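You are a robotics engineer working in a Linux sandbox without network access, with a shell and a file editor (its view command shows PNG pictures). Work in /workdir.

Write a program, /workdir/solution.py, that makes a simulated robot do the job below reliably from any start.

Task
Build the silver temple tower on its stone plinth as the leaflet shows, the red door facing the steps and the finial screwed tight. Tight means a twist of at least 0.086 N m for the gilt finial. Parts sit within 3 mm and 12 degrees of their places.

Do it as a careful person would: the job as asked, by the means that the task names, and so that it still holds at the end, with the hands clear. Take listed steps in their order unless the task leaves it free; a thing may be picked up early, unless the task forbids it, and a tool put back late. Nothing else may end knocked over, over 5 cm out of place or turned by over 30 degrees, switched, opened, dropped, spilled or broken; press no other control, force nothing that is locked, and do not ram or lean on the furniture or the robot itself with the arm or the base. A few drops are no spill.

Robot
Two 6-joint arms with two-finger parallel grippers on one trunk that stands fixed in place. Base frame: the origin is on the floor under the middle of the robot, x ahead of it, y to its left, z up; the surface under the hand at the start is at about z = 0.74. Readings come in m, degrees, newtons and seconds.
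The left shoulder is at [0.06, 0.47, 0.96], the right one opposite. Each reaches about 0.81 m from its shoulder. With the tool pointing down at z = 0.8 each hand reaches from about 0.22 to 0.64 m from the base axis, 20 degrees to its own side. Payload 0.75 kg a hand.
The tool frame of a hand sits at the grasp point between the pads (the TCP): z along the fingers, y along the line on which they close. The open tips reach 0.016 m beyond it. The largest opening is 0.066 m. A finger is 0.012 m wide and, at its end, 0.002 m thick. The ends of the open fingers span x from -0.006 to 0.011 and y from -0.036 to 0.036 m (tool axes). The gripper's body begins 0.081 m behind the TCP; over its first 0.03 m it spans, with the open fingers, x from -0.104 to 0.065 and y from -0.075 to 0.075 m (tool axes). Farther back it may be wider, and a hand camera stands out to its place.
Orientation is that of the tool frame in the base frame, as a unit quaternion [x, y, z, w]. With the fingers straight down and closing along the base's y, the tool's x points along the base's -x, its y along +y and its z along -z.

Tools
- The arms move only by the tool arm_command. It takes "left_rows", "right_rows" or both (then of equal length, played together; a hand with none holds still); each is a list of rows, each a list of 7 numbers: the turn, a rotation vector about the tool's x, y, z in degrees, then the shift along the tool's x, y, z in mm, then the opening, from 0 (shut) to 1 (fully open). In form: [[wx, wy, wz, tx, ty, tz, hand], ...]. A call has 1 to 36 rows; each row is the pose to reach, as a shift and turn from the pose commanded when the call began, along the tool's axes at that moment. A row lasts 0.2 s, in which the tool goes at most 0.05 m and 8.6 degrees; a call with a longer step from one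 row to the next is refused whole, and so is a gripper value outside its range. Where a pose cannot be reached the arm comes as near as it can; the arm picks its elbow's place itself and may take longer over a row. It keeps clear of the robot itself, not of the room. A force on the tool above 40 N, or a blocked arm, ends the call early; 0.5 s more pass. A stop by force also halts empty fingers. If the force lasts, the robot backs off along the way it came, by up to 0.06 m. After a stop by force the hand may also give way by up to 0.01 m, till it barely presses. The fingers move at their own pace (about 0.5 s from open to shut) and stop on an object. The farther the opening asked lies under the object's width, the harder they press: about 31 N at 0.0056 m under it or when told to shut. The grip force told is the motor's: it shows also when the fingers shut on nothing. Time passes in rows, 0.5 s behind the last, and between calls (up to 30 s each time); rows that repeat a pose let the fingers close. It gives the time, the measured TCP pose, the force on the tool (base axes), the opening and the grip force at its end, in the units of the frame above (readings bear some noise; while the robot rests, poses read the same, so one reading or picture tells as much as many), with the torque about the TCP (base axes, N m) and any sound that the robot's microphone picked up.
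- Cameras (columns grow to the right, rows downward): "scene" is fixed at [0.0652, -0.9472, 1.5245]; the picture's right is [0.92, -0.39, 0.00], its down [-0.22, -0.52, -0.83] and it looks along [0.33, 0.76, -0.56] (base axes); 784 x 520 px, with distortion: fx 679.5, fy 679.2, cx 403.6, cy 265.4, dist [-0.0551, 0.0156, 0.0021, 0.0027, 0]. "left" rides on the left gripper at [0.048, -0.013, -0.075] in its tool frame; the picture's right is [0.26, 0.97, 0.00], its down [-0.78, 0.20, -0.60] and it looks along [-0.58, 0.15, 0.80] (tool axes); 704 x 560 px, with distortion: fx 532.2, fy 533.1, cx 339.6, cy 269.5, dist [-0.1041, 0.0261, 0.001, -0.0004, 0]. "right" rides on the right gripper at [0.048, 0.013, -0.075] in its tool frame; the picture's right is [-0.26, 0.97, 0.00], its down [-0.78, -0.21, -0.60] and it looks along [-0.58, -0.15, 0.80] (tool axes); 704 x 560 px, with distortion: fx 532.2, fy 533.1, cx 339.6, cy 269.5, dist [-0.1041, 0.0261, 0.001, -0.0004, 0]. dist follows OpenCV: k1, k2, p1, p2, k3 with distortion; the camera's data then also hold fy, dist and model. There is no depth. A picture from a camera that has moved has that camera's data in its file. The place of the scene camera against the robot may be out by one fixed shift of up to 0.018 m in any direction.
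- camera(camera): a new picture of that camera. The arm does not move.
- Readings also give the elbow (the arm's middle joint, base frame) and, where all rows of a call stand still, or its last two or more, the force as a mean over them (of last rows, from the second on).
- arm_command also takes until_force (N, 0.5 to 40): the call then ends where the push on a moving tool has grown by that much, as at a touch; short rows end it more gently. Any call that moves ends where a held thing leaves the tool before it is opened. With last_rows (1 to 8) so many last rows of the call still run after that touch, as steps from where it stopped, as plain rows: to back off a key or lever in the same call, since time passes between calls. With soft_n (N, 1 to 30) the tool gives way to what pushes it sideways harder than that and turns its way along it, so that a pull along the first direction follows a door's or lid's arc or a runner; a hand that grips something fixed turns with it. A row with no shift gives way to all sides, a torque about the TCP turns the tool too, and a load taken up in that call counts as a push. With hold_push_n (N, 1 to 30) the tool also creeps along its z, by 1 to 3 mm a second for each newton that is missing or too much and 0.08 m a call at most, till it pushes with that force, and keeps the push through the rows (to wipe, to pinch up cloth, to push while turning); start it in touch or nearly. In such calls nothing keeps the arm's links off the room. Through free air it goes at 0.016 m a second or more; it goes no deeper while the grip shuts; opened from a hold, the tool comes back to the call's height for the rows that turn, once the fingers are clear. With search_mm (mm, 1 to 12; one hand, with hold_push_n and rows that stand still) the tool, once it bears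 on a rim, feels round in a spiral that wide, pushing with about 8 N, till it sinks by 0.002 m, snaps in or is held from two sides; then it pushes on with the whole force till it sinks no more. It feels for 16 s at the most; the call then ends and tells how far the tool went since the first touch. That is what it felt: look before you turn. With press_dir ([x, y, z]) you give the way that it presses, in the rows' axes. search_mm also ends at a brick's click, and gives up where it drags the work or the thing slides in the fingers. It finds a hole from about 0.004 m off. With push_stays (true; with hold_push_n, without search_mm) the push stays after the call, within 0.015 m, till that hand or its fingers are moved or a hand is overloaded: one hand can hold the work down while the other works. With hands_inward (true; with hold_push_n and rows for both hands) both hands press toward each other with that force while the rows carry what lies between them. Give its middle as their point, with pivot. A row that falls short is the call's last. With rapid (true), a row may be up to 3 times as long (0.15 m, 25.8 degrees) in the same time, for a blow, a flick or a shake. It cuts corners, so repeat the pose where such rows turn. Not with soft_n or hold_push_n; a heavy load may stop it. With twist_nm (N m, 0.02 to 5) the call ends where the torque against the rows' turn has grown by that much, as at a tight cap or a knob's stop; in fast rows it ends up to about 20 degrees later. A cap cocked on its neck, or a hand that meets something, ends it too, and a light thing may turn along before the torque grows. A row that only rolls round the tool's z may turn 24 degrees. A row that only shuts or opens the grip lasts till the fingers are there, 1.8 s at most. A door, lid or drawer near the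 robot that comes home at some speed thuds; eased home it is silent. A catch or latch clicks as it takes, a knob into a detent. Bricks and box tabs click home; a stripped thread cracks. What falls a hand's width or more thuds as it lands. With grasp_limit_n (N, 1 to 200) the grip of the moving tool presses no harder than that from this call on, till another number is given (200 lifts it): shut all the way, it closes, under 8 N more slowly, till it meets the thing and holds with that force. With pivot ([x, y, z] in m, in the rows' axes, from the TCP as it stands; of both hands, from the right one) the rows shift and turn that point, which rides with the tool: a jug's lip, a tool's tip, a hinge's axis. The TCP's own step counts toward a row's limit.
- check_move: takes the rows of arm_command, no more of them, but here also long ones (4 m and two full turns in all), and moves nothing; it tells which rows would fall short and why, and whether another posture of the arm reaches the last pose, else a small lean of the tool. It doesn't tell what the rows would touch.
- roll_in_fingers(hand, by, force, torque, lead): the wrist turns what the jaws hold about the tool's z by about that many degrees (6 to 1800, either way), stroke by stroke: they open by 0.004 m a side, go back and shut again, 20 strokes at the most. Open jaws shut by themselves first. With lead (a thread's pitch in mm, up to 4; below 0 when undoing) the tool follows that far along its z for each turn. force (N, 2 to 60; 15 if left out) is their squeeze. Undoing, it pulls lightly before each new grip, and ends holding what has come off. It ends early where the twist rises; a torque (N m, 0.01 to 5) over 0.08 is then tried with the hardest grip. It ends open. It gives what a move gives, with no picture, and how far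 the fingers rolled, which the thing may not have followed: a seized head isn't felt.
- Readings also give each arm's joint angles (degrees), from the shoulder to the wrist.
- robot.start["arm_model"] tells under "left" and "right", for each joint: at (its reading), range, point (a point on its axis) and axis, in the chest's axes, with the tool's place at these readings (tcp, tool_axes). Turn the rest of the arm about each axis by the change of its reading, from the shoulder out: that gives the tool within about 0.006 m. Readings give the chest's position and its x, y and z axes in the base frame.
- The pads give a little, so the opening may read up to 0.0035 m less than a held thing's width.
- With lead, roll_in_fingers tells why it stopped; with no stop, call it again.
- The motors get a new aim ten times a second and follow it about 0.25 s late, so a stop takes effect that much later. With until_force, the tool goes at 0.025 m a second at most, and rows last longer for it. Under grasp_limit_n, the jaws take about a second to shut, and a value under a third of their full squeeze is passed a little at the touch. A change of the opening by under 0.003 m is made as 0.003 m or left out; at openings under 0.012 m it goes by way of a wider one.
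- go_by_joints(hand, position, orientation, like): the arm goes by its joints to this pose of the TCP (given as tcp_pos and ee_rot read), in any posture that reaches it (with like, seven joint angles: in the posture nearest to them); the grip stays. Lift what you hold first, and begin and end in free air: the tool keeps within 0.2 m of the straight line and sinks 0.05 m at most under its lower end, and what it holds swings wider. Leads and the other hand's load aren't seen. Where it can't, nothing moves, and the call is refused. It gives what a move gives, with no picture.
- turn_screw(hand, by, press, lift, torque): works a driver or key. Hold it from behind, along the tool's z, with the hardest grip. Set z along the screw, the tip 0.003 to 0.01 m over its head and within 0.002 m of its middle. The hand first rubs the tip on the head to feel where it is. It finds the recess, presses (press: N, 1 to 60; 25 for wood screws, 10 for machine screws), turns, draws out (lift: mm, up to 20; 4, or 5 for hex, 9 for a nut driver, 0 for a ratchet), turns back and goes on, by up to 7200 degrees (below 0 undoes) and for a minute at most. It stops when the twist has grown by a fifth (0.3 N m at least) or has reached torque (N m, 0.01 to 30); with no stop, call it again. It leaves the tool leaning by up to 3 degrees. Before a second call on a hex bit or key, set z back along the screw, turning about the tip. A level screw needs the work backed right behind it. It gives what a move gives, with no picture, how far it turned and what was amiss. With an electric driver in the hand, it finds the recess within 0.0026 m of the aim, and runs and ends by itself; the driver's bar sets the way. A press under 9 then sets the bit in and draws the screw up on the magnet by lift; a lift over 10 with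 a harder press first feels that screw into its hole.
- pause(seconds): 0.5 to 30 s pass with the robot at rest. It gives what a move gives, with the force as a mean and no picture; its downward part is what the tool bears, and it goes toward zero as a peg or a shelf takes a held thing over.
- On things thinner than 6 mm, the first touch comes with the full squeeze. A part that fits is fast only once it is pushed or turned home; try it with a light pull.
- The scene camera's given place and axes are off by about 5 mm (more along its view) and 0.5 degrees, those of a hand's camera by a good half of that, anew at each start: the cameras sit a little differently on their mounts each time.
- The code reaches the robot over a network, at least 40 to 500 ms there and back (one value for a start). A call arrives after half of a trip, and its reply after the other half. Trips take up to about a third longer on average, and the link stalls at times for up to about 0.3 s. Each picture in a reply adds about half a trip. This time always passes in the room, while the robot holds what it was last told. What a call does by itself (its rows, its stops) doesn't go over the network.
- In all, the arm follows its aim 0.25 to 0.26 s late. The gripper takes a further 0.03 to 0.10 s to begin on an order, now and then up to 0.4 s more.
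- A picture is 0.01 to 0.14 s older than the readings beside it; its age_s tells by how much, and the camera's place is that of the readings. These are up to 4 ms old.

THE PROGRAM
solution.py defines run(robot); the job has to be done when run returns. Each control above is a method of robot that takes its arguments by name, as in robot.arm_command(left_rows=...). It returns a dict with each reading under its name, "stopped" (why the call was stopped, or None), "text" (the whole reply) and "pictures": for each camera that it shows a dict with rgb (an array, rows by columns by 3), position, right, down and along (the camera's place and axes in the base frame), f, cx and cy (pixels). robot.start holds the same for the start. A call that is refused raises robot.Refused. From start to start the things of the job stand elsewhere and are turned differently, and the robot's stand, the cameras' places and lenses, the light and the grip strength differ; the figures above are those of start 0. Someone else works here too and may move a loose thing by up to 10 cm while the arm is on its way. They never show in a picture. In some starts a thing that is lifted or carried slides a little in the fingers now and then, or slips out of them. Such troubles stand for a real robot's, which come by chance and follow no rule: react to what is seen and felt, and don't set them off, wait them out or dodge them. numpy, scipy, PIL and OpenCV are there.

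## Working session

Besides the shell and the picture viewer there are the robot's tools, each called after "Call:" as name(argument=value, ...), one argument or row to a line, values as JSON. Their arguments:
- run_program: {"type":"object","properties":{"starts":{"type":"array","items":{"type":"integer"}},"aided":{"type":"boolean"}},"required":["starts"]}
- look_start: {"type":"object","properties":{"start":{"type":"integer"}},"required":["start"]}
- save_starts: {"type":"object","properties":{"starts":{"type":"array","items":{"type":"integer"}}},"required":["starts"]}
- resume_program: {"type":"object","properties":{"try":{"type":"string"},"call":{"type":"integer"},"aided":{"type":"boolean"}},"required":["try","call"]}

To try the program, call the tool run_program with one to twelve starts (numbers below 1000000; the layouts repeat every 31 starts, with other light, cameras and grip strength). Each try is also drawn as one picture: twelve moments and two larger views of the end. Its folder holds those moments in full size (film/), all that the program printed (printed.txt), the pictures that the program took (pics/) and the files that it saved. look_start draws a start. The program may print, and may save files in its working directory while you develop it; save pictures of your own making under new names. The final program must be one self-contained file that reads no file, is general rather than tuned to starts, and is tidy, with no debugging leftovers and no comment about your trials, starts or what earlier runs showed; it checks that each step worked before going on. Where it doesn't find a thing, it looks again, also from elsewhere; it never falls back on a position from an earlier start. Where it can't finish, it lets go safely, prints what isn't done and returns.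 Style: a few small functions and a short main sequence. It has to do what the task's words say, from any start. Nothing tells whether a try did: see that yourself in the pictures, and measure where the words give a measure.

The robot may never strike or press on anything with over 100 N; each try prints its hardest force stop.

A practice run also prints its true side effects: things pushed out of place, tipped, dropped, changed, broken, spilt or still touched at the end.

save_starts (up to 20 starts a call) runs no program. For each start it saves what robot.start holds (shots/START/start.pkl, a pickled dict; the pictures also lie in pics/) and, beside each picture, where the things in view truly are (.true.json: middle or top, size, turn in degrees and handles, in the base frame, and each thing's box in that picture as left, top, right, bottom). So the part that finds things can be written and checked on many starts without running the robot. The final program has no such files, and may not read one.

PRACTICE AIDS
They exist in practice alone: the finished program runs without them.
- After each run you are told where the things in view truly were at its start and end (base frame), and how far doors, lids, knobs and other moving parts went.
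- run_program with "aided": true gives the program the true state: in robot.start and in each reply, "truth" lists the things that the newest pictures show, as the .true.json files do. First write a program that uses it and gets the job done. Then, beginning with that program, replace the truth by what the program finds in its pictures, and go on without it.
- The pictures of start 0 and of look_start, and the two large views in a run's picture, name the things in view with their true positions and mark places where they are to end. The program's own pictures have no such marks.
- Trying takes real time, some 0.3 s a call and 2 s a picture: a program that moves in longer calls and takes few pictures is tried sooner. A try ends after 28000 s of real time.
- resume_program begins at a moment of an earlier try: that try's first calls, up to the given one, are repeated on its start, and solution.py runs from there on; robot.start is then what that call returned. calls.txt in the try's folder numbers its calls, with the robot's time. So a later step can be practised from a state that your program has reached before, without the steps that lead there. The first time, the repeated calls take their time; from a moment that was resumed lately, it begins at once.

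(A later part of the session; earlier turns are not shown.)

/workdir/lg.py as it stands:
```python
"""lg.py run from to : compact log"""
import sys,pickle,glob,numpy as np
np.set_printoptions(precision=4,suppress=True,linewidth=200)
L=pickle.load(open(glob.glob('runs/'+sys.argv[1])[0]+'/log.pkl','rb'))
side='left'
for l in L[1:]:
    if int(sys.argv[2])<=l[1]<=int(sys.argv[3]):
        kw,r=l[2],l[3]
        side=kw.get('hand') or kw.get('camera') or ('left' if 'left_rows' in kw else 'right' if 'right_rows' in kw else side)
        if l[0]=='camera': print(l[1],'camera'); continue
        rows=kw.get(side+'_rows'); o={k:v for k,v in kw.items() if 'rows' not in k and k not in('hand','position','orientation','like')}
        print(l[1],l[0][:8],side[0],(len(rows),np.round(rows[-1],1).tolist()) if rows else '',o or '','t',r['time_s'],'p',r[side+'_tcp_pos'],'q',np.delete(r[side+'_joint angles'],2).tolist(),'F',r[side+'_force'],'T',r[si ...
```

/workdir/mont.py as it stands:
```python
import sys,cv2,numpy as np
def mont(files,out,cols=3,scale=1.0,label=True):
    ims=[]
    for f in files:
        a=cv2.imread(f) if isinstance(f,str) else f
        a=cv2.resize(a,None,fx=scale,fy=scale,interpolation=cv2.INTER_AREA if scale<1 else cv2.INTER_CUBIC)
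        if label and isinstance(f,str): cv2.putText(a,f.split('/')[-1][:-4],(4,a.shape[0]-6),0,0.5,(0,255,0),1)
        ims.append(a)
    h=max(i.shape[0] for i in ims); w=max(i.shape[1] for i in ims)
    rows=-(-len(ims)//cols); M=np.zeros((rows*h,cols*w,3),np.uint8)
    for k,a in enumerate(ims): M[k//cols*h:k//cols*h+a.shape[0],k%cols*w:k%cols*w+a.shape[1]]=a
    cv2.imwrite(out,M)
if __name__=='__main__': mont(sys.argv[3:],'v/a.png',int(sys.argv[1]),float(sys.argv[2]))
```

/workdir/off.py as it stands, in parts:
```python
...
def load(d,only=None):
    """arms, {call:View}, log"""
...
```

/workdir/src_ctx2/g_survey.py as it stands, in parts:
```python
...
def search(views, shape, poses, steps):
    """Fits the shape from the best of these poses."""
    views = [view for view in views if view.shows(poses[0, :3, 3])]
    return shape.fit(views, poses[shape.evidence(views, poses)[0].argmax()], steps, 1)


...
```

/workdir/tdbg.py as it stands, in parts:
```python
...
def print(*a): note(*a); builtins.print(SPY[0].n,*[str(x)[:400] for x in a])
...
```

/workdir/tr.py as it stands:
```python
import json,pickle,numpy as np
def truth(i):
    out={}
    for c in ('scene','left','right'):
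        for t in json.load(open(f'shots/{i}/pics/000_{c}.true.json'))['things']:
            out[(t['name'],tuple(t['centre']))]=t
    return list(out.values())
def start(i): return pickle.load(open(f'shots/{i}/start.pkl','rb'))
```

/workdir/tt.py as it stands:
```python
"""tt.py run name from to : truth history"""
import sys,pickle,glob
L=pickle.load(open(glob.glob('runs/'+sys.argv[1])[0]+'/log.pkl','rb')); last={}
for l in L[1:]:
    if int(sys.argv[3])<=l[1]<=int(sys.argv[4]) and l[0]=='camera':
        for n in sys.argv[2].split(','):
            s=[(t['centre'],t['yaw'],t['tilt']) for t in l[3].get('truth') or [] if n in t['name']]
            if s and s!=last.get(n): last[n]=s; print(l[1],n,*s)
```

```bash
cd /workdir; python3 tt.py 027_start177 crown,finial,narrowest 740 915 | cut -c1-200; sed -n '/^ 7[5-9][0-9] /,$p' runs/027_start177/notes.txt | cut -c1-220; python3 lg.py 027_start177 828 868 | cut -c1-300
```

```text
743 crown ([0.386, 0.069, 0.945], 83.0, 0)
743 finial ([0.386, 0.069, 0.973], 86.0, 0)
743 narrowest ([0.386, 0.068, 0.932], -97.0, 0)
774 finial ([0.386, 0.069, 0.973], 112.0, 0)
795 finial ([0.386, 0.069, 0.972], 133.0, 0)
814 finial ([0.386, 0.069, 0.971], 160.0, 0)
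838 crown ([0.386, 0.069, 0.946], 83.0, 0)
838 finial ([0.386, 0.069, 0.971], -174.0, 0)
867 crown ([0.386, 0.069, 0.946], 73.0, 0)
867 finial ([0.386, 0.069, 0.97], -151.0, 0)
867 narrowest ([0.386, 0.068, 0.932], -101.0, 0)
886 finial ([0.386, 0.069, 0.969], -128.0, 0)
910 crown ([0.386, 0.069, 0.946], 70.0, 0)
910 finial ([0.386, 0.069, 0.969], 14.0, 0)
910 narrowest ([0.386, 0.069, 0.932], -103.0, 0)
 753 friction 0.012
 758 finial on stud [-0.2 -0.1  4.5] 0.89 [-0.0003 -0.0007  0.0142]
 771 turned [0.01 0.02 0.04 0.04 0.04 0.02 0.02 0.04 0.01 0.03] 0.2277
 776 finial on stud [-0.3  0.1  3.7] 0.9 [-0.0005 -0.      0.0159]
 792 turned [0.02 0.03 0.05 0.06 0.01 0.08 0.05 0.   0.04 0.03 0.03 0.08 0.04 0.06] 0.2284
 797 finial on stud [ 0.1 -0.2  2.8] 0.9 [0.0007 0.0003 0.0175]
 811 turned [ 0.02  0.01  0.03  0.03 -0.    0.06  0.03  0.05  0.01  0.03  0.04] 0.2279
 816 finial on stud [-0.2  0.3  2.3] 0.87 [ 0.     -0.0008  0.0179]
 835 turned [ 0.05  0.06  0.07  0.02  0.    0.07  0.05  0.    0.07  0.01  0.06  0.05  0.04  0.01 -0.    0.04] 0.2283
 840 finial on stud [0.1 0.  1.7] 0.9 [-0.0004  0.0001  0.0184]
 864 turned [0.05 0.07 0.01 0.08 0.05 0.03 0.08 0.04 0.03 0.08 0.07 0.06 0.05 0.07 0.04 0.09 0.02 0.07] 0.2267
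 869 finial on stud [0.2 0.2 0.8] 0.8 [0.0001 0.0007 0.0179]
 883 turned [ 0.07  0.03  0.    0.05  0.03  0.02  0.02  0.05 -0.01  0.03  0.04  0.07] 0.228
 888 finial on stud [ 0.1 -0.1  0.3] 0.77 [ 0.0008 -0.0008  0.0189]
 901 tight [ 0.04 -0.01  0.05  0.04  0.02  0.04  0.03  0.08  0.13  0.17] 0.2293
 909 The tower is built and the finial is tight.
828 arm_comm l (6, [0.0, -0.0, 40.0, 0.0, 0.0, -0.0, 0.0])  t 1703.9 p [0.39, 0.0696, 0.967] q [51.9, 35.5, 55.1, -3.7, 90.6, -23.9] F [-5.8, 5.0, 0.4] T [-0.3, -0.25, 0.06] op 0.0169 21.2    
829 arm_comm l (4, [-0.0, 0.0, 12.0, 0.0, -0.0, 0.0, 0.0])  t 1705.6 p [0.3898, 0.0696, 0.967] q [51.9, 35.5, 55.1, -3.7, 90.6, -35.8] F [1.0, -0.6, 0.2] T [-0.03, 0.23, 0.03] op 0.0169 21.1    
830 arm_comm l (6, [0.0, -0.0, 40.0, 0.0, -0.0, 0.0, 0.0])  t 1707.7 p [0.3895, 0.0698, 0.9669] q [52.0, 35.5, 55.2, -3.7, 90.6, -75.7] F [-1.5, 1.1, 0.5] T [-0.5, -0.17, 0.04] op 0.0169 20.8    
831 arm_comm l (4, [-0.0, 0.0, 12.0, 0.0, 0.0, 0.0, 0.0])  t 1709.4 p [0.3894, 0.0699, 0.9669] q [52.0, 35.5, 55.2, -3.8, 90.7, -87.6] F [-1.2, 1.3, -0.6] T [-0.33, -0.01, 0.05] op 0.0169 21.1    
832 arm_comm l (4, [-0.0, 0.0, 12.0, -0.0, 0.0, 0.0, 0.0])  t 1711.0 p [0.3892, 0.0699, 0.9669] q [52.0, 35.5, 55.2, -3.8, 90.7, -99.6] F [-6.2, 6.3, 0.2] T [-0.26, -0.38, 0.02] op 0.0169 21.1    
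833 arm_comm l (4, [0.0, 0.0, 12.0, 0.0, -0.0, 0.0, 0.0])  t 1712.7 p [0.3892, 0.0701, 0.9668] q [52.0, 35.5, 55.2, -3.8, 90.7, -111.8] F [3.2, -6.6, 3.9] T [0.05, 0.18, 0.04] op 0.0169 21.4    
834 arm_comm l (6, [-0.0, 0.0, 40.0, 0.0, 0.0, 0.0, 0.0])  t 1714.8 p [0.3894, 0.0705, 0.9667] q [52.0, 35.5, 55.2, -3.9, 90.7, -151.6] F [4.6, -7.8, 4.5] T [-0.11, 0.04, 0.01] op 0.0169 21.1    
835 arm_comm l (4, [0.0, 0.0, 16.0, -0.0, 0.0, 0.0, 0.0])  t 1716.5 p [0.3895, 0.0707, 0.9667] q [52.0, 35.5, 55.3, -3.9, 90.7, -167.7] F [-0.7, 1.8, 0.8] T [-0.12, 0.12, 0.06] op 0.0169 20.8    
836 arm_comm l (3, [0.0, 0.0, 0.0, -0.0, 0.0, -0.0, 0.6])  t 1718.3 p [0.3898, 0.0708, 0.9669] q [52.0, 35.5, 55.2, -4.0, 90.8, -167.7] F [-3.6, 6.0, -2.2] T [0.03, 0.14, 0.01] op 0.038 0.0    
837 arm_comm l (10, [0.0, -0.0, -168.0, -0.0, -0.2, -3.0, 0.6])  t 1721.3 p [0.3893, 0.0708, 0.9697] q [52.0, 35.5, 54.6, -3.8, 91.4, -0.1] F [-2.0, 2.2, -0.6] T [-0.1, 0.01, -0.02] op 0.038 0.0    
838 camera
839 arm_comm l (10, [0.0, 0.0, -168.0, -0.0, -0.0, 0.0, 0.6])  t 1724.7 p [0.3893, 0.0707, 0.9694] q [51.9, 35.5, 54.8, -3.8, 91.2, 167.8] F [6.7, -9.4, 4.8] T [0.26, 0.31, 0.0] op 0.038 0.1    
840 camera
841 arm_comm l (4, [-0.3, -1.3, -0.1, 0.1, -0.9, 12.4, 0.6])  t 1726.9 p [0.3904, 0.0707, 0.9672] q [51.8, 35.7, 54.8, -3.8, 91.1, 168.0] F [-1.1, -0.5, 4.3] T [0.44, 0.19, 0.03] op 0.038 0.0    
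842 arm_comm l (4, [-0.0, -0.1, 0.4, 0.2, 3.5, 0.7, 0.6])  t 1728.7 p [0.389, 0.0716, 0.9627] q [51.9, 36.1, 54.9, -3.8, 91.3, 167.9] F [-14.7, 19.4, -5.2] T [-0.35, -0.23, 0.02] op 0.038 0.1    
843 arm_comm l (4, [0.6, 3.0, -0.2, -0.6, -1.7, -26.4, 0.6])  t 1730.3 p [0.3886, 0.071, 0.9678] q [52.0, 35.6, 54.9, -3.9, 91.3, 168.0] F [3.5, -4.9, -3.7] T [0.11, 0.17, 0.02] op 0.038 0.0    
844 arm_comm l (4, [-0.5, -2.5, -0.2, 0.3, -1.7, 23.7, 0.6])  t 1732.0 p [0.3903, 0.071, 0.9683] q [51.8, 35.6, 54.8, -3.8, 91.1, 167.8] F [-6.2, 5.6, 2.3] T [0.4, 0.17, 0.07] op 0.038 0.0    
845 arm_comm l (4, [-0.0, -0.0, 0.4, 0.7, 3.1, 0.4, 0.6])  t 1733.7 p [0.3902, 0.0702, 0.9648] q [51.9, 36.0, 54.6, -3.8, 91.1, 167.9] F [-11.8, 17.0, -5.4] T [-0.32, -0.33, -0.02] op 0.038 0.0    
846 arm_comm l (3, [-0.0, -0.0, -0.0, 0.0, 0.0, 0.0, 0.0])  t 1735.3 p [0.3903, 0.0701, 0.9654] q [51.9, 36.0, 54.6, -3.8, 91.1, 167.9] F [-4.7, 5.7, 0.7] T [-0.12, -0.15, -0.01] op 0.0169 21.5    
847 arm_comm l (4, [0.4, 1.1, 11.8, -1.6, -1.6, -8.6, 0.0])  t 1737.0 p [0.3902, 0.0701, 0.9652] q [51.9, 36.0, 54.7, -3.8, 91.0, 156.5] F [10.3, -13.7, 5.2] T [0.1, 0.35, 0.09] op 0.0169 21.3    
848 arm_comm l (4, [-0.0, 0.0, 12.0, -0.0, 0.0, 0.0, 0.0])  t 1738.7 p [0.3901, 0.0701, 0.9652] q [51.9, 35.9, 54.8, -3.8, 90.9, 144.4] F [10.3, -13.9, 4.6] T [0.33, 0.04, 0.1] op 0.0169 21.2    
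849 arm_comm l (4, [0.0, 0.0, 12.0, -0.0, 0.0, -0.0, 0.0])  t 1740.4 p [0.39, 0.0701, 0.9651] q [52.0, 35.9, 54.9, -3.8, 90.8, 132.4] F [9.9, -12.9, 5.3] T [0.17, 0.4, 0.05] op 0.0169 21.3    
850 arm_comm l (6, [-0.0, 0.0, 40.0, 0.0, 0.0, -0.0, 0.0])  t 1742.5 p [0.3898, 0.07, 0.9651] q [52.0, 35.9, 54.9, -3.8, 90.9, 92.2] F [-4.2, 4.4, -3.9] T [-0.27, -0.45, 0.05] op 0.0169 20.8    
851 arm_comm l (4, [-0.0, -0.0, 12.0, 0.0, 0.0, 0.0, 0.0])  t 1744.2 p [0.3898, 0.0701, 0.9651] q [52.0, 35.8, 54.9, -3.8, 90.9, 80.3] F [2.3, -3.3, -0.3] T [-0.27, -0.12, 0.05] op 0.0169 20.9    
852 arm_comm l (4, [0.0, -0.0, 12.0, -0.0, 0.0, -0.0, 0.0])  t 1746.0 p [0.3897, 0.0702, 0.965] q [52.0, 35.8, 55.0, -3.8, 90.9, 68.0] F [7.2, -10.3, 4.3] T [0.22, -0.01, 0.05] op 0.0169 21.3    
853 arm_comm l (6, [0.0, 0.0, 40.0, 0.0, 0.0, 0.0, 0.0])  t 1748.0 p [0.3898, 0.0704, 0.965] q [51.9, 35.8, 55.0, -3.8, 90.9, 28.4] F [-5.6, 7.3, -4.5] T [-0.44, -0.2, 0.06] op 0.0169 21.3    
854 arm_comm l (4, [0.0, -0.0, 12.0, -0.0, 0.0, -0.0, 0.0])  t 1749.7 p [0.3898, 0.0705, 0.9651] q [51.9, 35.8, 55.0, -3.8, 90.9, 16.2] F [-3.0, 4.3, -2.8] T [-0.07, -0.3, 0.03] op 0.0169 21.6    
855 arm_comm l (6, [0.0, -0.0, 40.0, 0.0, 0.0, 0.0, 0.0])  t 1751.7 p [0.3899, 0.0707, 0.965] q [51.9, 35.8, 55.0, -3.8, 90.9, -23.7] F [-7.4, 7.2, -5.0] T [-0.2, -0.24, 0.02] op 0.0169 20.9    
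856 arm_comm l (6, [0.0, -0.0, 40.0, 0.0, 0.0, 0.0, 0.0])  t 1753.9 p [0.3902, 0.0707, 0.965] q [51.9, 35.8, 55.0, -3.9, 90.9, -63.4] F [-4.5, 5.3, -5.0] T [0.02, 0.0, 0.09] op 0.0169 21.0    
857 arm_comm l (4, [-0.0, -0.0, 12.0, 0.0, 0.0, 0.0, 0.0])  t 1755.6 p [0.3903, 0.0706, 0.965] q [51.9, 35.8, 55.0, -3.9, 90.9, -75.6] F [-8.8, 11.6, -7.6] T [-0.43, -0.19, 0.05] op 0.0169 20.9    
858 arm_comm l (4, [-0.0, -0.0, 12.0, 0.0, -0.0, 0.0, 0.0])  t 1757.2 p [0.3903, 0.0706, 0.965] q [51.9, 35.8, 55.0, -3.9, 90.9, -87.8] F [2.6, -3.9, 0.2] T [0.35, 0.14, 0.09] op 0.0169 20.8    
859 arm_comm l (4, [0.0, 0.0, 12.0, 0.0, 0.0, 0.0, 0.0])  t 1758.9 p [0.3903, 0.0705, 0.965] q [51.9, 35.8, 55.0, -3.9, 90.8, -99.8] F [5.6, -6.6, 1.2] T [0.23, 0.01, 0.07] op 0.0169 20.9    
860 arm_comm l (4, [-0.0, -0.0, 12.0, -0.0, 0.0, -0.0, 0.0])  t 1760.5 p [0.3904, 0.0705, 0.965] q [51.9, 35.8, 55.0, -3.9, 90.7, -111.9] F [6.9, -9.7, 2.8] T [0.3, 0.03, 0.1] op 0.0169 20.6    
861 arm_comm l (4, [-0.0, -0.0, 12.0, 0.0, 0.0, -0.0, 0.0])  t 1762.3 p [0.3904, 0.0704, 0.965] q [51.9, 35.8, 55.1, -3.9, 90.7, -123.8] F [9.3, -11.4, 4.1] T [0.48, 0.25, 0.09] op 0.0169 20.8    
862 arm_comm l (4, [0.0, -0.0, 12.0, 0.0, -0.0, 0.0, 0.0])  t 1763.9 p [0.3904, 0.0704, 0.965] q [51.9, 35.8, 55.1, -3.9, 90.7, -135.8] F [3.5, -5.8, 0.7] T [0.4, 0.04, 0.12] op 0.0169 21.0    
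863 arm_comm l (4, [0.0, 0.0, 12.0, 0.0, 0.0, 0.0, 0.0])  t 1765.5 p [0.3904, 0.0703, 0.965] q [51.9, 35.8, 55.1, -3.8, 90.7, -147.7] F [-4.2, 4.5, -5.3] T [-0.13, -0.25, 0.01] op 0.0169 20.7    
864 arm_comm l (4, [-0.0, -0.0, 20.0, 0.0, 0.0, 0.0, 0.0])  t 1767.2 p [0.3903, 0.0702, 0.965] q [51.9, 35.8, 55.1, -3.8, 90.6, -167.6] F [3.5, -5.5, 0.7] T [0.13, 0.01, 0.09] op 0.0169 21.0    
865 arm_comm l (3, [0.0, -0.0, -0.0, -0.0, 0.0, 0.0, 0.6])  t 1768.8 p [0.3904, 0.0703, 0.9654] q [51.9, 35.8, 55.0, -3.9, 90.7, -167.9] F [-1.5, 3.5, -2.8] T [-0.35, -0.17, -0.03] op 0.038 0.1    
866 arm_comm l (10, [0.0, -0.0, -168.0, -0.0, -0.2, -3.0, 0.6])  t 1771.8 p [0.39, 0.0709, 0.9665] q [51.9, 35.7, 54.8, -3.9, 91.1, -0.3] F [-0.6, 0.6, -2.4] T [0.02, -0.02, -0.05] op 0.038 0.1    
867 camera
868 arm_comm l (10, [-0.0, -0.0, -168.0, 0.0, 0.0, 0.0, 0.6])  t 1775.2 p [0.3899, 0.0711, 0.9681] q [51.9, 35.7, 54.6, -3.9, 91.4, 168.0] F [4.0, -4.2, 1.4] T [0.19, 0.3, 0.0] op 0.038 0.1    
```

```bash
cd /workdir; cat > cr2.py <<'EOF'
import pickle,glob,sys,re,numpy as np
for d in sorted(sum([glob.glob('runs/%s*'%a) for a in sys.argv[1:]],[])):
    L=pickle.load(open(d+'/log.pkl','rb')); P=None; h=[]
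    for l in L[1:]:
        if l[0]=='camera':
            T={t['name']:t for t in l[3].get('truth') or []}; P=T.get('stone plinth',P); c=T.get('silver crown block')
            if c and c['centre'][2]>.93 and P: h.append((l[1],(c['yaw']-P['yaw']+45)%90-45))
    out=[]
    for l in open(d+'/notes.txt'):
        if ' turned ' in l or ' tight [' in l:
            n=int(l.split()[0]); m=re.search(r'\] (0\.\d+)',l)
            after=[v for k,v in h if k>n]
            out.append('%s:%s'%(m.group(1)[2:] if m else '?', '%.0f'%after[0] if after else '-'))
    print(d[-3:],' '.join(out))
EOF
python3 cr2.py 025 027
```

```text
125 2287:1 2282:0 2276:0 2278:0 2283:0 227:-10 2296:-14
126 
127 2266:0 2275:0 228:0 2288:0 2257:-5 2286:-4 2272:-6
128 
129 
130 2281:0 2286:0 2288:0 2272:-2 2288:-2 2284:-2 2302:-5
131 
132 2282:0 2287:4 2278:4 2277:3 2281:3 2282:2 2286:-3
133 2286:0 228:0 2297:0 2276:-7 2281:-7 2286:-7 229:-8 2301:-9
134 
135 2293:0 2278:0 2288:1 228:0 2278:0 2317:0 2282:-3
136 2314:1 2283:1 2286:1 228:1 2269:-3 2287:-3 2289:-6
168 2289:0 2277:0 2287:0 2282:0 228:0 23:0 2279:-4
169 2289:-2 2295:-2 2281:-2 2283:-2 228:-1 2279:-2 2272:-5
170 2281:-5 2286:-5 2279:-5 2277:-4 229:-4 229:-4 2276:-8
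171 2285:0 2273:-1 2271:-1 2277:-1 2269:-10 2292:-8 2283:-11
172 2274:0 2281:0 2283:0 2305:-1 2271:0 2285:0 229:-5
173 2285:0 2295:0 2277:0 2279:0 2295:1 2299:0 228:-4
174 2279:0 2273:0 2283:0 2283:-1 2268:-1 2285:0 229:-5
175 2276:0 2267:0 2278:0 2274:0 2284:0 228:0 2281:-4
176 
177 2277:0 2284:0 2279:0 2283:0 2267:-10 228:-10 2293:-13
178 2285:-1 228:0 2291:0 2268:0 2285:0 229:0 2278:-4
179 
```

```bash
cd /workdir; cut -c1-200 runs/027_start179/notes.txt | head -70; cat show.py off.py why.py | head -120
```

```text
  44 plinth [(array([ 0.0047, -0.0071]), array([0.34 , 0.044]), np.float64(0.65)), (array([ 0.0016, -0.0129]), array([ 0.12 , -0.028]), np.float64(-0.67)), (array([-0.0094,  0.001 ]), array([0.652, 0.
  44 finial [(array([0.4454, 0.3086]), np.float64(2.59)), (array([0.4478, 0.3021]), np.float64(1.69)), (array([ 0.2529, -0.2937]), np.float64(0.98))]
  44 found 13 of 13 plinth [0.345 0.037] -92
  44 slide [0.04 0.02] left ['narrowest roof']
  44 MOVE narrowest roof right tilt -20 0 [0.458 0.004 0.748] -> [ 0.47 -0.07  0.74]
  46 refit narrowest roof [-0.1 -0.2  0.   0.   0.   0.1] 0.86
  54 at grasp [ 0.7 -0.1  0.1  0.3  0.3 -0.1]
  62 slide [0.04 0.02] left []
  67 refit plinth [-0.1 -0.2  0.   0.   0.  -0. ] 0.49
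  73 slid [ 3.1 10.8  5.9 -1.6 -0.2  1.2]
  80 refit plinth [ 2.   0.6  0.   0.   0.  -0.4] 0.41
  80 MOVE terrace right tilt 37 0 [ 0.386 -0.099  0.747] -> [0.371 0.054 0.768]
  83 refit terrace [ 0.3 -0.3  0.   0.   0.   0.1] 1.81
  86 at grasp [ 0.4 -0.1 -0.3 -0.1 -0.  -0.3]
  89 held [ 0.9 -0.8  0.1  0.6  0.   0. ] 1.63
  92 held [ 0.  -0.  -0.1 -0.1 -0.   0. ] 1.57
  94 held [-0.  -0.   0.  -0.1 -0.   0. ] 1.53
  94 rod [-0.008  0.044] [ 0.038 -0.065] [-0.4  0.7] 0.95
 100 held [-0.   0.  -0.1  0.1 -0.  -0. ] 1.52
 108 sink 0.214 [ 1.2 -0.7  0.  -0.1 -0.2 -0.2]
 109 held [ 0.1  0.   0.1 -0.  -0.  -0. ] 1.52
 117 sink 0.2 [ 1.9 -0.5  1.1  0.  -0.5  0. ]
 118 sink 0.171 [ 2.  -0.2  1.4  0.1 -0.4 -0.2]
 119 sink 0.142 [ 1.9 -0.3  1.7  0.2 -0.4 -0. ]
 120 sink 0.114 [ 1.6 -0.2  1.5  0.4 -0.2 -0.2]
 121 sink 0.085 [ 2.1 -0.5  2.1  0.3 -0.4 -0. ]
 122 sink 0.056 [ 2.  -0.3  2.3  0.5 -0.3 -0. ]
 123 sink 0.027 [ 2.1 -0.1  2.2  0.1 -0.3  0.1]
 130 refit plinth [-0.5 -0.6  0.   0.   0.   0.3] 0.6
 130 sits terrace [ 0.5 -0.1  0.8  0.   0.  -0.1] 1.24
 134 refit shrine room [-0.8 -0.1  0.   0.   0.   0.6] -0.59
 134 Trying again, as the shrine room is not where it should be.
 185 plinth [(array([ 0.0071, -0.0055]), array([0.364, 0.06 ]), np.float64(0.64)), (array([ 0.0077, -0.0115]), array([ 0.12, -0.06]), np.float64(-0.64)), (array([ 0.0109, -0.0041]), array([0.12 , 0.41
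 185 finial [(array([0.4455, 0.3085]), np.float64(2.75)), (array([0.4474, 0.3019]), np.float64(1.72)), (array([ 0.2716, -0.2885]), np.float64(1.1))]
 185 found 12 of 12 plinth [0.371 0.055] -94
 185 slide [0.01 0.01] left []
 190 refit plinth [-0.2 -0.6  0.   0.   0.  -0. ] 0.53
 198 slid [ 3.7  9.2  5.2 -0.9 -0.2  0.6]
 204 refit plinth [0.9 0.  0.  0.  0.  0.6] 0.69
 206 refit shrine room [-1.   0.1  0.   0.   0.   1.4] -0.6
 206 Trying again, as the shrine room is not where it should be.
 257 plinth [(array([ 0.0053, -0.0071]), array([0.368, 0.068]), np.float64(0.64)), (array([ 0.0038, -0.0116]), array([ 0.12 , -0.044]), np.float64(-0.62)), (array([ 0.0097, -0.003 ]), array([0.12 , 0.
 257 finial [(array([0.4455, 0.3087]), np.float64(2.76)), (array([0.4479, 0.3023]), np.float64(1.73)), (array([ 0.3722, -0.3346]), np.float64(0.98))]
 257 found 12 of 12 plinth [0.373 0.061] -95
 257 slide [0.01 0.01] left []
 262 refit plinth [-0.3 -0.4  0.   0.   0.   0.1] 0.54
 269 slid [ 5.9  8.8  6.1 -1.3  0.3  1.1]
 275 refit plinth [1.  0.2 0.  0.  0.  1. ] 0.72
 277 refit shrine room [-0.5 -0.1  0.   0.   0.   0.8] -0.59
 277 Trying again, as the shrine room is not where it should be.
 328 plinth [(array([ 0.0039, -0.0029]), array([0.372, 0.068]), np.float64(0.7)), (array([ 0.0047, -0.0107]), array([ 0.12 , -0.044]), np.float64(-0.63)), (array([ 0.008 , -0.0082]), array([0.12 , 0.4
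 328 finial [(array([0.4459, 0.3088]), np.float64(2.65)), (array([0.4474, 0.3019]), np.float64(1.77)), (array([ 0.2727, -0.3014]), np.float64(1.38))]
 328 found 12 of 12 plinth [0.376 0.065] -95
 328 slide [0.01 0.01] left []
 333 refit plinth [ 1.  -0.1  0.   0.   0.  -0.4] 0.53
 340 slid [ 5.3 10.4  5.8 -1.4  0.3  1.2]
 346 refit plinth [-0.1 -0.1  0.   0.   0.   1.1] 0.58
 348 refit shrine room [ 0.  -0.2  0.   0.   0.   2.1] -0.6
 348 Trying again, as the shrine room is not where it should be.
 399 plinth [(array([ 0.0051, -0.0025]), array([0.372, 0.072]), np.float64(0.72)), (array([0.0068, 0.001 ]), array([ 0.12 , -0.052]), np.float64(-0.61)), (array([ 0.0096, -0.0071]), array([0.12 , 0.41
 399 finial [(array([0.4455, 0.3089]), np.float64(2.75)), (array([0.448 , 0.3023]), np.float64(1.75)), (array([ 0.2895, -0.303 ]), np.float64(0.99))]
 399 found 12 of 12 plinth [0.377 0.069] -96
 399 slide [0.01 0.  ] left []
 404 refit plinth [ 1.  -0.2  0.   0.   0.   0. ] 0.54
 411 slid [ 1.1  8.7  2.8 -1.2 -0.   1. ]
 417 refit plinth [-1.   0.   0.   0.   0.   1.2] 0.6
 419 refit shrine room [-0.1  0.   0.   0.   0.   2.4] -0.6
 419 Trying again, as the shrine room is not where it should be.
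 470 plinth [(array([ 0.0049, -0.0045]), array([0.376, 0.072]), np.float64(0.71)), (array([-0.0033, -0.0093]), array([ 0.12 , -0.052]), np.float64(-0.69)), (array([ 0.0117, -0.0044]), array([0.12 , 0.
 470 finial [(array([0.4462, 0.309 ]), np.float64(2.47)), (array([0.4483, 0.3023]), np.float64(1.74)), (array([ 0.273 , -0.3014]), np.float64(1.23))]
"""show.py scale cols run:call ... -> v/a.png (raw pictures by call number)"""
import sys,pickle,glob,cv2,numpy as np
sc,cols=float(sys.argv[1]),int(sys.argv[2]); ims=[]
for a in sys.argv[3:]:
    d,cs=a.split(':'); d=glob.glob('runs/'+d)[0]; L=pickle.load(open(d+'/log.pkl','rb')); names=sorted(glob.glob(d+'/pics/*_left.png')+glob.glob(d+'/pics/*_right.png'),key=lambda f:int(f.split('/')[-1].split('_')[0])); cams=[l[1] for l in L[1:] if l[0]=='camera' and l[2]['camera']!='scene']; names=names[len(names)-len(cams):]
    for c in cs.split(','):
        k=max(i for i,x in enumerate(cams) if x<=int(c)); im=cv2.resize(cv2.imread(names[k]),None,fx=sc,fy=sc,interpolation=cv2.INTER_AREA); cv2.putText(im,d[5:]+':'+str(cams[k]),(4,16),0,.5,(0,255,0),1); ims.append(im)
ims+=[ims[0]*0]*(-len(ims)%cols); cv2.imwrite('v/a.png',np.vstack([np.hstack(ims[k:k+cols]) for k in range(0,len(ims),cols)]))
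"""offline helpers: load the current source and replay logged pictures"""
import glob,pickle,sys,types,os,time
import numpy as np,cv2
sys.modules['sol']=sol=types.ModuleType('sol')
exec(compile(''.join(open(f).read() for f in sorted(glob.glob('/workdir/src/*.py'))),'sol','exec'),sol.__dict__)
sol.note=lambda *a: print('   ',*a)
from sol import *
from mont import mont
from tr import truth
np.set_printoptions(precision=4,suppress=True,linewidth=170)
class Fake: pass
def load(d,only=None):
    """arms, {call:View}, log"""
    L=pickle.load(open(d+'/log.pkl','rb')); r=Fake(); r.start=dict(L[0][1],pictures=L[0][2])
    arms={s:Arm(r,s) for s in('left','right')}; V={}; names=sorted(glob.glob(d+'/pics/*_left.png')+glob.glob(d+'/pics/*_right.png'),key=lambda f:int(f.split('/')[-1].split('_')[0]))[-sum(l[0]=='camera' and l[2]['camera']!='scene' for l in L[1:]):]; k=0
    for l in L[1:]:
        if l[0]=='camera' and l[2]['camera']=='scene': pass
        elif l[0]=='camera' and only is not None and l[1] not in only: k+=1
        elif l[0]=='camera':
            s=l[2]['camera']; p=dict(l[4][s],rgb=cv2.imread(names[k])[...,::-1].copy()); V[l[1]]=View(arms[s],p); V[l[1]].truth=l[3].get('truth'); V[l[1]].file=names[k]; k+=1
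        elif l[0]=='note': pass
        else:
            for a in arms.values(): a.read(l[3])
    return list(arms.values()),V,L
def draw(v,items=(),crop=None,scale=1,mask=False):
    im=cv2.resize(np.ascontiguousarray(v.rgb[...,::-1]),None,fx=scale,fy=scale,interpolation=cv2.INTER_CUBIC)
    if mask:
        cv2.drawContours(im,cv2.findContours(cv2.resize(v.open,None,fx=scale,fy=scale).astype(np.uint8),cv2.RETR_LIST,cv2.CHAIN_APPROX_SIMPLE)[0],-1,(255,0,255),1)
    for sh,pose in items:
        E=sh.edges; rays=carry(inv(pose),[v.eye])-E[:,:3]; a,b=(rays*E[:,6:9]).sum(-1)>0,(rays*E[:,9:12]).sum(-1)>0; w=(a^b)+(a&b)*E[:,12]
        for u in (v.project(carry(pose,E[w>0,:3]))+.5)*scale-.5: cv2.circle(im,tuple((u*16).astype(int).tolist()),14,(0,255,0),-1,cv2.LINE_AA,4)
    if crop is not None:
        c=(v.project(np.array(crop[0]))+.5)*scale; im=cv2.getRectSubPix(im,(crop[1],crop[1]),tuple(map(float,c)))
    return im
import re
def surveyed(d):
    """Bench with cached calibration/things, and the 18 survey views"""
    arms,V,L=load(d); vs=list(V.values())[:18]; r=Fake(); r.start=dict(L[0][1],pictures=L[0][2]); B=Bench(r); B.arms=arms
    F,TH,P=pickle.load(open('/workdir/sv.pkl','rb'))[d]; K={k.name:k for k in TOWER}
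    for a,f in zip(arms,F): a.fault=f
    for v in vs: v.place()
    B.things=[Thing(K[n],p) for n,p in TH if n in K]; B.plinth=P; B.T=truth(int(re.search(r'start(\d+)',d)[1])%31)
    return B,vs
SV=['runs/010_start0','runs/014_start9']+sorted(glob.glob('runs/015_*'))
def full(d,only=None):
    """calibrated views of a tdbg run, and its states"""
    arms,V,L=load(d,only); S=pickle.load(open(d+'/states.pkl','rb')); last=S[max(S)]
    for a,s in zip(arms,last['arms']): a.fault=s['fault']
    for v in V.values(): v.place()
    return arms,V,L,S
"""why.py run call name : which constraint stops each hold"""
from off import *
import zlib,tr
K={k.name:k for k in TOWER+[FINIAL]}
def restore(d,call):
    S=pickle.load(open(d+'/states.pkl','rb')); S=S[max(k for k in S if k<=call)]; L=pickle.load(open(d+'/log.pkl','rb')); r=Fake(); r.start=dict(L[0][1],pictures=L[0][2]); B=Bench(r)
    vars(B).update(S['bench']); B.things=[Thing(K[n],p,k) for n,p,k in S['things']]; B.todo=(TOWER+[FINIAL])[13-S['todo']:]
    B.ground=np.frombuffer(zlib.decompress(B.ground),np.float32).reshape(PLANE.shape[:2]).copy()
    for a,s in zip(B.arms,S['arms']): a.fault=s['fault']; a.goal=a.aim=a.joints=s['goal']
    return B
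def why(B,th,skews=(0,)):
    H=Heights(B,th); print(th.shape.name,th.middle().round(3),round(yaw_of(th.pose)))
    az=yaw_of(th.pose@spin(1,-90))+np.array([0,180]) if th.lying() else yaw_of(th.pose)+np.arange(0,360,90)
    for a in B.arms:
      for z in az:
       for sk in skews:
        row=[]
        for t in range(-50,51,10):
            g,op=th.pose@hold(th,z+sk,t),min(2*th.shape.half*abs(spin(2,sk)[0,:2]).sum()+.01,WIDEST); s=''
            for h in (0,.03,.06):
                q=a.joints_for(lifted(g,op,h)); bad=np.flatnonzero((q<LOWEST)|(q>HIGHEST))
                if len(bad): s='q%d=%d'%(bad[0]+1,q[bad[0]]); break
                w,tl=(a.root()@p for p in links(a.side,q+a.fault[:6]))
                for n,P,m in(('B',carry(tl,GRIPPER),(.01,.005)),('S',carry(w,SLEEVE),(.01,.005)),('F',carry(tl,fingers(op).reshape(-1,3)),(.002,0))):
                    if not H.avoids(P,*m): s+=n+('g' if (P[:,2]<=H.under(P,m[0])+m[1]).any() else 's')
                if s: break
            row.append('%-7s'%(s or 'OK'))
        if any(r[0]!='q' for r in row): print(a.side[0],'%4d'%wrap(z+sk),''.join(row))
if __name__=='__main__':
    B=restore(glob.glob('runs/'+sys.argv[1])[0],int(sys.argv[2]))
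    for th in B.things:
        if th.shape.name.startswith(sys.argv[3]): why(B,th,tuple(map(int,sys.argv[4:])) or (0,))
```

```bash
cd /workdir; python3 show.py 0.6 2 027_start179:134,206 && echo ok; python3 tt.py 027_start179 shrine 0 140; python3 lg.py 027_start179 128 136 | cut -c1-250
```

```text
ok
8 shrine ([0.208, 0.34, 0.755], 4.0, 0)
128 arm_comm r (20, [16.5, 16.0, -161.5, 23.6, -8.8, -46.8, 1.0])  t 261.3 p [0.331, -0.0342, 1.0225] q [66.6, 9.5, 94.7, -32.3, 44.7, -124.4] F [9.6, 17.7, 0.3] T [-0.04, 0.18, -0.15] op 0.0659 0.1    
129 arm_comm r (4, [0.0, 0.0, -0.0, 0.0, 0.0, -0.0, 1.0])  t 262.6 p [0.3307, -0.0343, 1.0226] q [66.6, 9.5, 94.7, -32.4, 44.7, -124.5] F [7.3, 16.0, 1.8] T [-0.04, 0.14, -0.07] op 0.0659 0.2    
130 camera
131 arm_comm r (20, [-25.7, 13.6, 144.7, -24.3, 312.3, -168.3, 1.0])  t 267.4 p [0.3738, -0.3761, 1.1219] q [21.7, -22.8, 105.5, -8.9, 70.5, -33.7] F [12.3, 5.9, 7.0] T [0.0, -0.33, 0.07] op 0.0659 0.0    
132 arm_comm r (11, [-1.8, 3.1, 51.1, 83.6, 1.0, -43.1, 1.0])  t 270.2 p [0.3104, -0.4485, 1.1356] q [4.8, -34.8, 110.0, 0.2, 80.1, -0.2] F [10.5, 1.2, 9.5] T [-0.06, -0.04, -0.01] op 0.0659 0.0    
133 arm_comm l (14, [4.5, 25.1, 9.5, 254.2, -132.6, 124.4, 1.0])  t 273.6 p [0.1238, 0.333, 0.9163] q [64.0, -36.2, 150.0, 0.9, 64.5, 48.6] F [6.5, -8.8, 3.2] T [0.43, 0.1, -0.11] op 0.0657 0.0    
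134 camera
135 go_by_jo l   t 274.5 p [0.1238, 0.3332, 0.9162] q [63.8, -36.2, 150.1, 1.0, 64.5, 48.3] F [-1.2, -1.1, -0.1] T [0.18, -0.02, -0.01] op 0.0657 0.0    
136 arm_comm l (3, [0.0, -0.0, -0.0, 0.0, 0.0, 0.0, 1.0])  t 275.7 p [0.1238, 0.3332, 0.9161] q [63.8, -36.2, 150.1, 1.0, 64.5, 48.3] F [-1.1, -2.2, 0.1] T [0.13, -0.04, 0.02] op 0.0657 0.0    
```

View /workdir/v/a.png

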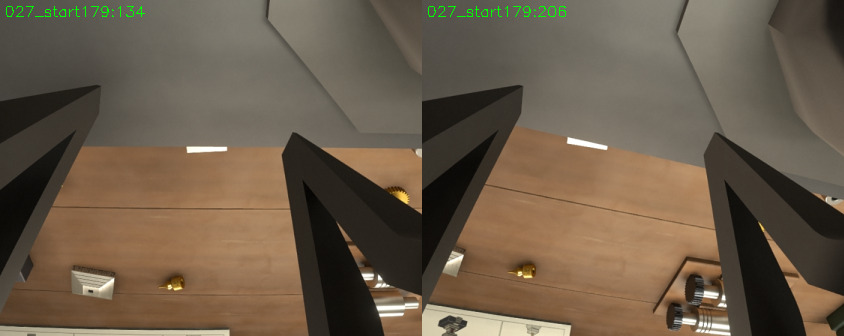

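```bash
cd /workdir; sed -n '/^ 9[6-9][0-9] /,$p' runs/027_start176/notes.txt | cut -c1-200 | head -50; python3 tt.py 027_start176 finial,plinth 960 1200; python3 lg.py 027_start176 1003 1032 | cut -c1-250
```

```text
 963 refit plinth [-0.3  0.6  0.   0.   0.  -0.4] 0.41
 963 sits crown block [ 0.5 -0.6 -0.3  0.   0.  -0.7] 0.7
 963 MOVE finial left tilt -46 0 [0.493 0.283 0.749] -> [0.32  0.055 0.74 ]
 967 refit finial [ 0.  -1.9  0.9 -1.7  0.   0. ] 0.72
 974 at grasp [-0.2 -0.9 -0.4 -0.1  0.   0.1]
 986 MOVE finial right tilt 0 0 [0.32  0.055 0.758] -> [ 0.379 -0.059  0.951]
 991 refit finial [ 0.4 -0.4  0.   0.   0.  -0. ] 0.7
 994 at grasp [ 0.   0.2  1.1  0.2  0.1 -0.2]
 997 held [-0.5  1.   0.  -0.   0.3 -0. ] 1.01
1000 held [ 0.8  0.   0.  -0.  -0.4  0. ] 0.78
1002 held [-0.2 -0.1  0.   0.   0.4  0. ] 0.82
1002 rod [0.023 0.009] [-0.025  0.   ] [-0.5 -0.3] 0.76
1006 held [ 0.1  0.1  0.   0.  -0.1 -0. ] 0.9
1015 sink 0.214 [-1.3  0.8  3.7  0.8  0.9 -0. ]
1016 held [-1.2  0.3  0.2  0.   6.3  0. ] 0.54
1016 Trying again, as the finial has been pushed back in the fingers.
1021 Trying again, as no clear way for the right arm.
1026 Trying again, as no clear way for the right arm.
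1031 Trying again, as no clear way for the right arm.
1036 Trying again, as no clear way for the right arm.
1041 Trying again, as no clear way for the right arm.
1046 Trying again, as no clear way for the right arm.
1051 The arms are not back at rest, as no clear way for the right arm.
1051 Not done: the finial is not on the tower, the finial is not tight.
963 finial ([0.497, 0.281, 0.749], 99.0, 90)
963 plinth ([0.373, -0.062, 0.851], -80.0, 0)
991 finial ([0.322, 0.053, 0.758], 22.0, 0)
997 finial ([0.323, 0.051, 0.818], 21.0, 1)
1000 finial ([0.404, -0.055, 0.996], 84.0, 1)
1002 finial ([0.355, -0.063, 0.997], 84.0, 0)
1006 finial ([0.381, -0.063, 0.992], 84.0, 1)
1016 finial ([0.382, -0.064, 0.975], 82.0, 10)
1016 plinth ([0.373, -0.063, 0.851], -80.0, 0)
1052 finial ([0.382, -0.063, 1.007], 81.0, 1)
1003 arm_comm r (5, [-1.1, 2.1, 0.0, 6.5, -28.5, 22.5, 0.0])  t 1910.7 p [0.3784, -0.0602, 0.9942] q [52.0, 33.9, 52.7, 0.5, 92.6, -47.3] F [-15.7, -18.4, -7.4] T [0.32, -0.16, -0.03] op 0.0164 22.8    
1004 arm_comm r (4, [-0.2, -0.3, -0.0, -0.9, 0.8, -0.0, 0.0])  t 1912.1 p [0.3792, -0.0601, 0.9942] q [51.9, 34.5, 51.7, 0.5, 93.4, -47.3] F [-16.8, -18.7, -7.8] T [0.23, -0.18, -0.01] op 0.0164 22.9    
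1005 arm_comm r (4, [1.5, -1.5, 0.1, 1.9, 1.6, -18.2, 0.0])  t 1913.6 p [0.3799, -0.0597, 0.9924] q [51.9, 34.4, 52.0, 0.5, 93.0, -47.3] F [16.5, 22.5, 4.6] T [-0.24, 0.03, -0.05] op 0.0164 22.7    
1006 camera
1007 arm_comm r (4, [-0.0, -0.2, 0.1, 0.5, -0.1, 8.3, 0.0])  t 1915.3 p [0.3805, -0.0598, 0.9853] q [51.6, 34.4, 53.6, 1.0, 91.5, -47.5] F [16.2, 22.8, 4.5] T [-0.34, 0.12, -0.06] op 0.0164 23.4    
1008 arm_comm r (4, [0.3, 0.4, -0.5, -1.8, 1.7, 0.1, 0.0])  t 1916.7 p [0.38, -0.0607, 0.9836] q [51.7, 34.1, 54.3, 0.7, 91.1, -47.5] F [18.5, 22.4, 4.7] T [-0.22, 0.26, -0.06] op 0.0164 22.8    
1009 arm_comm r (4, [0.1, -0.1, -0.0, -0.2, -0.3, -0.7, 0.0])  t 1918.2 p [0.3795, -0.0605, 0.9839] q [51.8, 34.1, 54.3, 0.7, 91.1, -47.5] F [3.7, 3.1, -4.3] T [0.18, 0.03, -0.02] op 0.0164 23.0    
1010 arm_comm r (4, [0.2, -0.1, 0.5, 2.8, -3.2, -0.5, 0.0])  t 1919.6 p [0.3823, -0.0616, 0.9847] q [51.5, 34.0, 54.3, 0.5, 90.7, -47.6] F [3.9, 6.4, -4.3] T [0.19, -0.28, -0.01] op 0.0164 23.1    
1011 arm_comm r (4, [-2.1, 1.2, -0.2, -4.7, 3.5, 20.2, 0.0])  t 1921.1 p [0.3802, -0.0596, 0.9838] q [51.7, 34.0, 54.5, 0.8, 90.5, -47.4] F [4.0, 4.5, 4.6] T [-0.37, 0.14, 0.04] op 0.0164 23.0    
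1012 arm_comm r (4, [-0.0, 0.0, -0.0, -0.0, 0.0, -0.5, 0.0])  t 1922.5 p [0.3796, -0.0592, 0.9836] q [51.8, 34.0, 54.5, 0.8, 90.5, -47.3] F [-3.5, -6.2, 0.0] T [0.02, -0.15, 0.02] op 0.0164 23.0    
1013 arm_comm r (4, [-0.0, 0.0, 0.4, 2.4, -2.2, -0.4, 0.0])  t 1924.0 p [0.3797, -0.06, 0.9852] q [51.7, 34.2, 53.8, 0.8, 91.4, -47.3] F [-15.4, -19.9, -7.5] T [0.31, -0.17, -0.04] op 0.0164 23.4    
1014 arm_comm r (7, [1.6, -1.5, 0.0, 1.2, 1.4, -6.3, 0.0])  t 1926.0 p [0.3811, -0.0603, 0.9809] q [51.6, 33.5, 55.9, 0.8, 89.1, -47.4] F [14.3, 18.9, 7.6] T [-0.37, 0.12, 0.0] op 0.0164 23.0    
1015 arm_comm r (4, [-1.8, 1.7, -0.3, -1.5, 2.3, 27.4, 0.0])  t 1927.5 p [0.3806, -0.0591, 0.9764] q [51.7, 33.2, 57.3, 0.8, 87.5, -47.3] F [6.2, 7.5, 10.1] T [-0.27, 0.14, 0.07] op 0.0164 23.7    
1016 camera
1017 go_by_jo l   t 1928.6 p [0.3073, 0.4484, 1.1371] q [5.5, -35.3, 110.0, -0.6, 80.5, 0.3] F [-5.1, 2.1, -6.9] T [-0.05, 0.07, -0.05] op 0.066 0.0    
1018 arm_comm l (3, [0.0, -0.0, 0.0, 0.0, -0.0, -0.0, 1.0])  t 1929.8 p [0.3074, 0.4483, 1.1374] q [5.5, -35.3, 110.0, -0.6, 80.5, 0.3] F [-4.2, 2.8, -4.8] T [-0.06, 0.09, -0.05] op 0.066 0.0    
1019 arm_comm l (3, [0.0, -0.0, 0.0, 0.0, -0.0, -0.0, 1.0])  t 1931.1 p [0.3074, 0.4482, 1.1376] q [5.5, -35.3, 109.9, -0.6, 80.5, 0.3] F [-5.6, 2.4, -8.0] T [-0.02, -0.01, -0.04] op 0.066 0.1    
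1020 go_by_jo r   t 1932.0 p [0.3799, -0.059, 0.9722] q [51.7, 33.7, 57.3, 0.9, 87.6, -47.3] F [-11.8, -13.2, -13.7] T [0.37, -0.34, 0.02] op 0.0164 23.0    
1021 arm_comm r (6, [-1.2, 1.1, -0.1, -1.3, -0.9, -22.7, 0.0])  t 1933.8 p [0.3799, -0.0601, 1.0092] q [51.7, 33.7, 50.1, 0.9, 94.5, -47.3] F [-15.6, -18.9, -8.3] T [0.24, -0.19, 0.0] op 0.0164 23.0    
1022 go_by_jo l   t 1934.7 p [0.3078, 0.4476, 1.1382] q [5.5, -35.2, 109.8, -0.4, 80.6, 0.3] F [-1.2, -0.3, -3.6] T [-0.12, -0.12, 0.02] op 0.066 0.1    
1023 arm_comm l (3, [0.0, 0.0, -0.0, -0.0, 0.0, -0.0, 1.0])  t 1936.0 p [0.3078, 0.4476, 1.1383] q [5.5, -35.2, 109.8, -0.4, 80.6, 0.3] F [-1.1, -0.3, -3.3] T [-0.08, -0.13, -0.01] op 0.066 0.1    
1024 arm_comm l (3, [0.0, 0.0, -0.0, -0.0, 0.0, -0.0, 1.0])  t 1937.2 p [0.3078, 0.4477, 1.1384] q [5.5, -35.2, 109.7, -0.4, 80.6, 0.3] F [-1.1, 0.3, -1.7] T [-0.04, -0.1, -0.02] op 0.066 0.1    
1025 go_by_jo r   t 1938.1 p [0.3802, -0.06, 1.01] q [51.7, 33.8, 49.8, 0.9, 94.7, -47.3] F [8.5, 11.2, 5.6] T [-0.31, 0.18, 0.02] op 0.0164 22.5    
1026 arm_comm r (4, [-0.1, 0.1, 0.0, 0.2, 0.2, 2.2, 0.0])  t 1939.5 p [0.38, -0.0603, 1.0047] q [51.7, 33.8, 50.8, 0.9, 94.0, -47.3] F [12.4, 16.7, 5.8] T [-0.29, 0.2, 0.05] op 0.0164 23.3    
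1027 go_by_jo l   t 1940.4 p [0.3079, 0.448, 1.1385] q [5.5, -35.2, 109.7, -0.5, 80.6, 0.3] F [-0.1, 2.8, -3.2] T [-0.14, -0.25, -0.03] op 0.066 0.0    
1028 arm_comm l (3, [0.0, -0.0, 0.0, 0.0, -0.0, -0.0, 1.0])  t 1941.7 p [0.3079, 0.448, 1.1386] q [5.5, -35.2, 109.7, -0.5, 80.6, 0.3] F [0.0, 1.5, -2.2] T [-0.11, -0.23, -0.05] op 0.066 0.1    
1029 arm_comm l (3, [0.0, -0.0, 0.0, 0.0, -0.0, -0.0, 1.0])  t 1942.9 p [0.3078, 0.4479, 1.1387] q [5.5, -35.2, 109.7, -0.5, 80.6, 0.3] F [0.1, 1.4, -2.2] T [-0.08, -0.26, -0.02] op 0.066 0.0    
1030 go_by_jo r   t 1943.8 p [0.3799, -0.0605, 1.0048] q [51.6, 33.7, 50.9, 0.9, 93.9, -47.3] F [8.0, 10.4, 4.3] T [-0.27, 0.2, -0.01] op 0.0164 22.7    
1031 arm_comm r (4, [-0.7, 0.6, 0.0, -0.6, -0.8, 5.3, 0.0])  t 1945.2 p [0.3801, -0.0606, 1.0084] q [51.6, 33.7, 50.3, 0.9, 94.5, -47.3] F [-16.0, -18.7, -8.3] T [0.29, -0.2, -0.03] op 0.0164 22.6    
1032 go_by_jo l   t 1946.1 p [0.3079, 0.4475, 1.1387] q [5.5, -35.2, 109.7, -0.5, 80.6, 0.3] F [0.7, 1.3, -3.2] T [-0.07, -0.27, -0.01] op 0.066 0.1    
```

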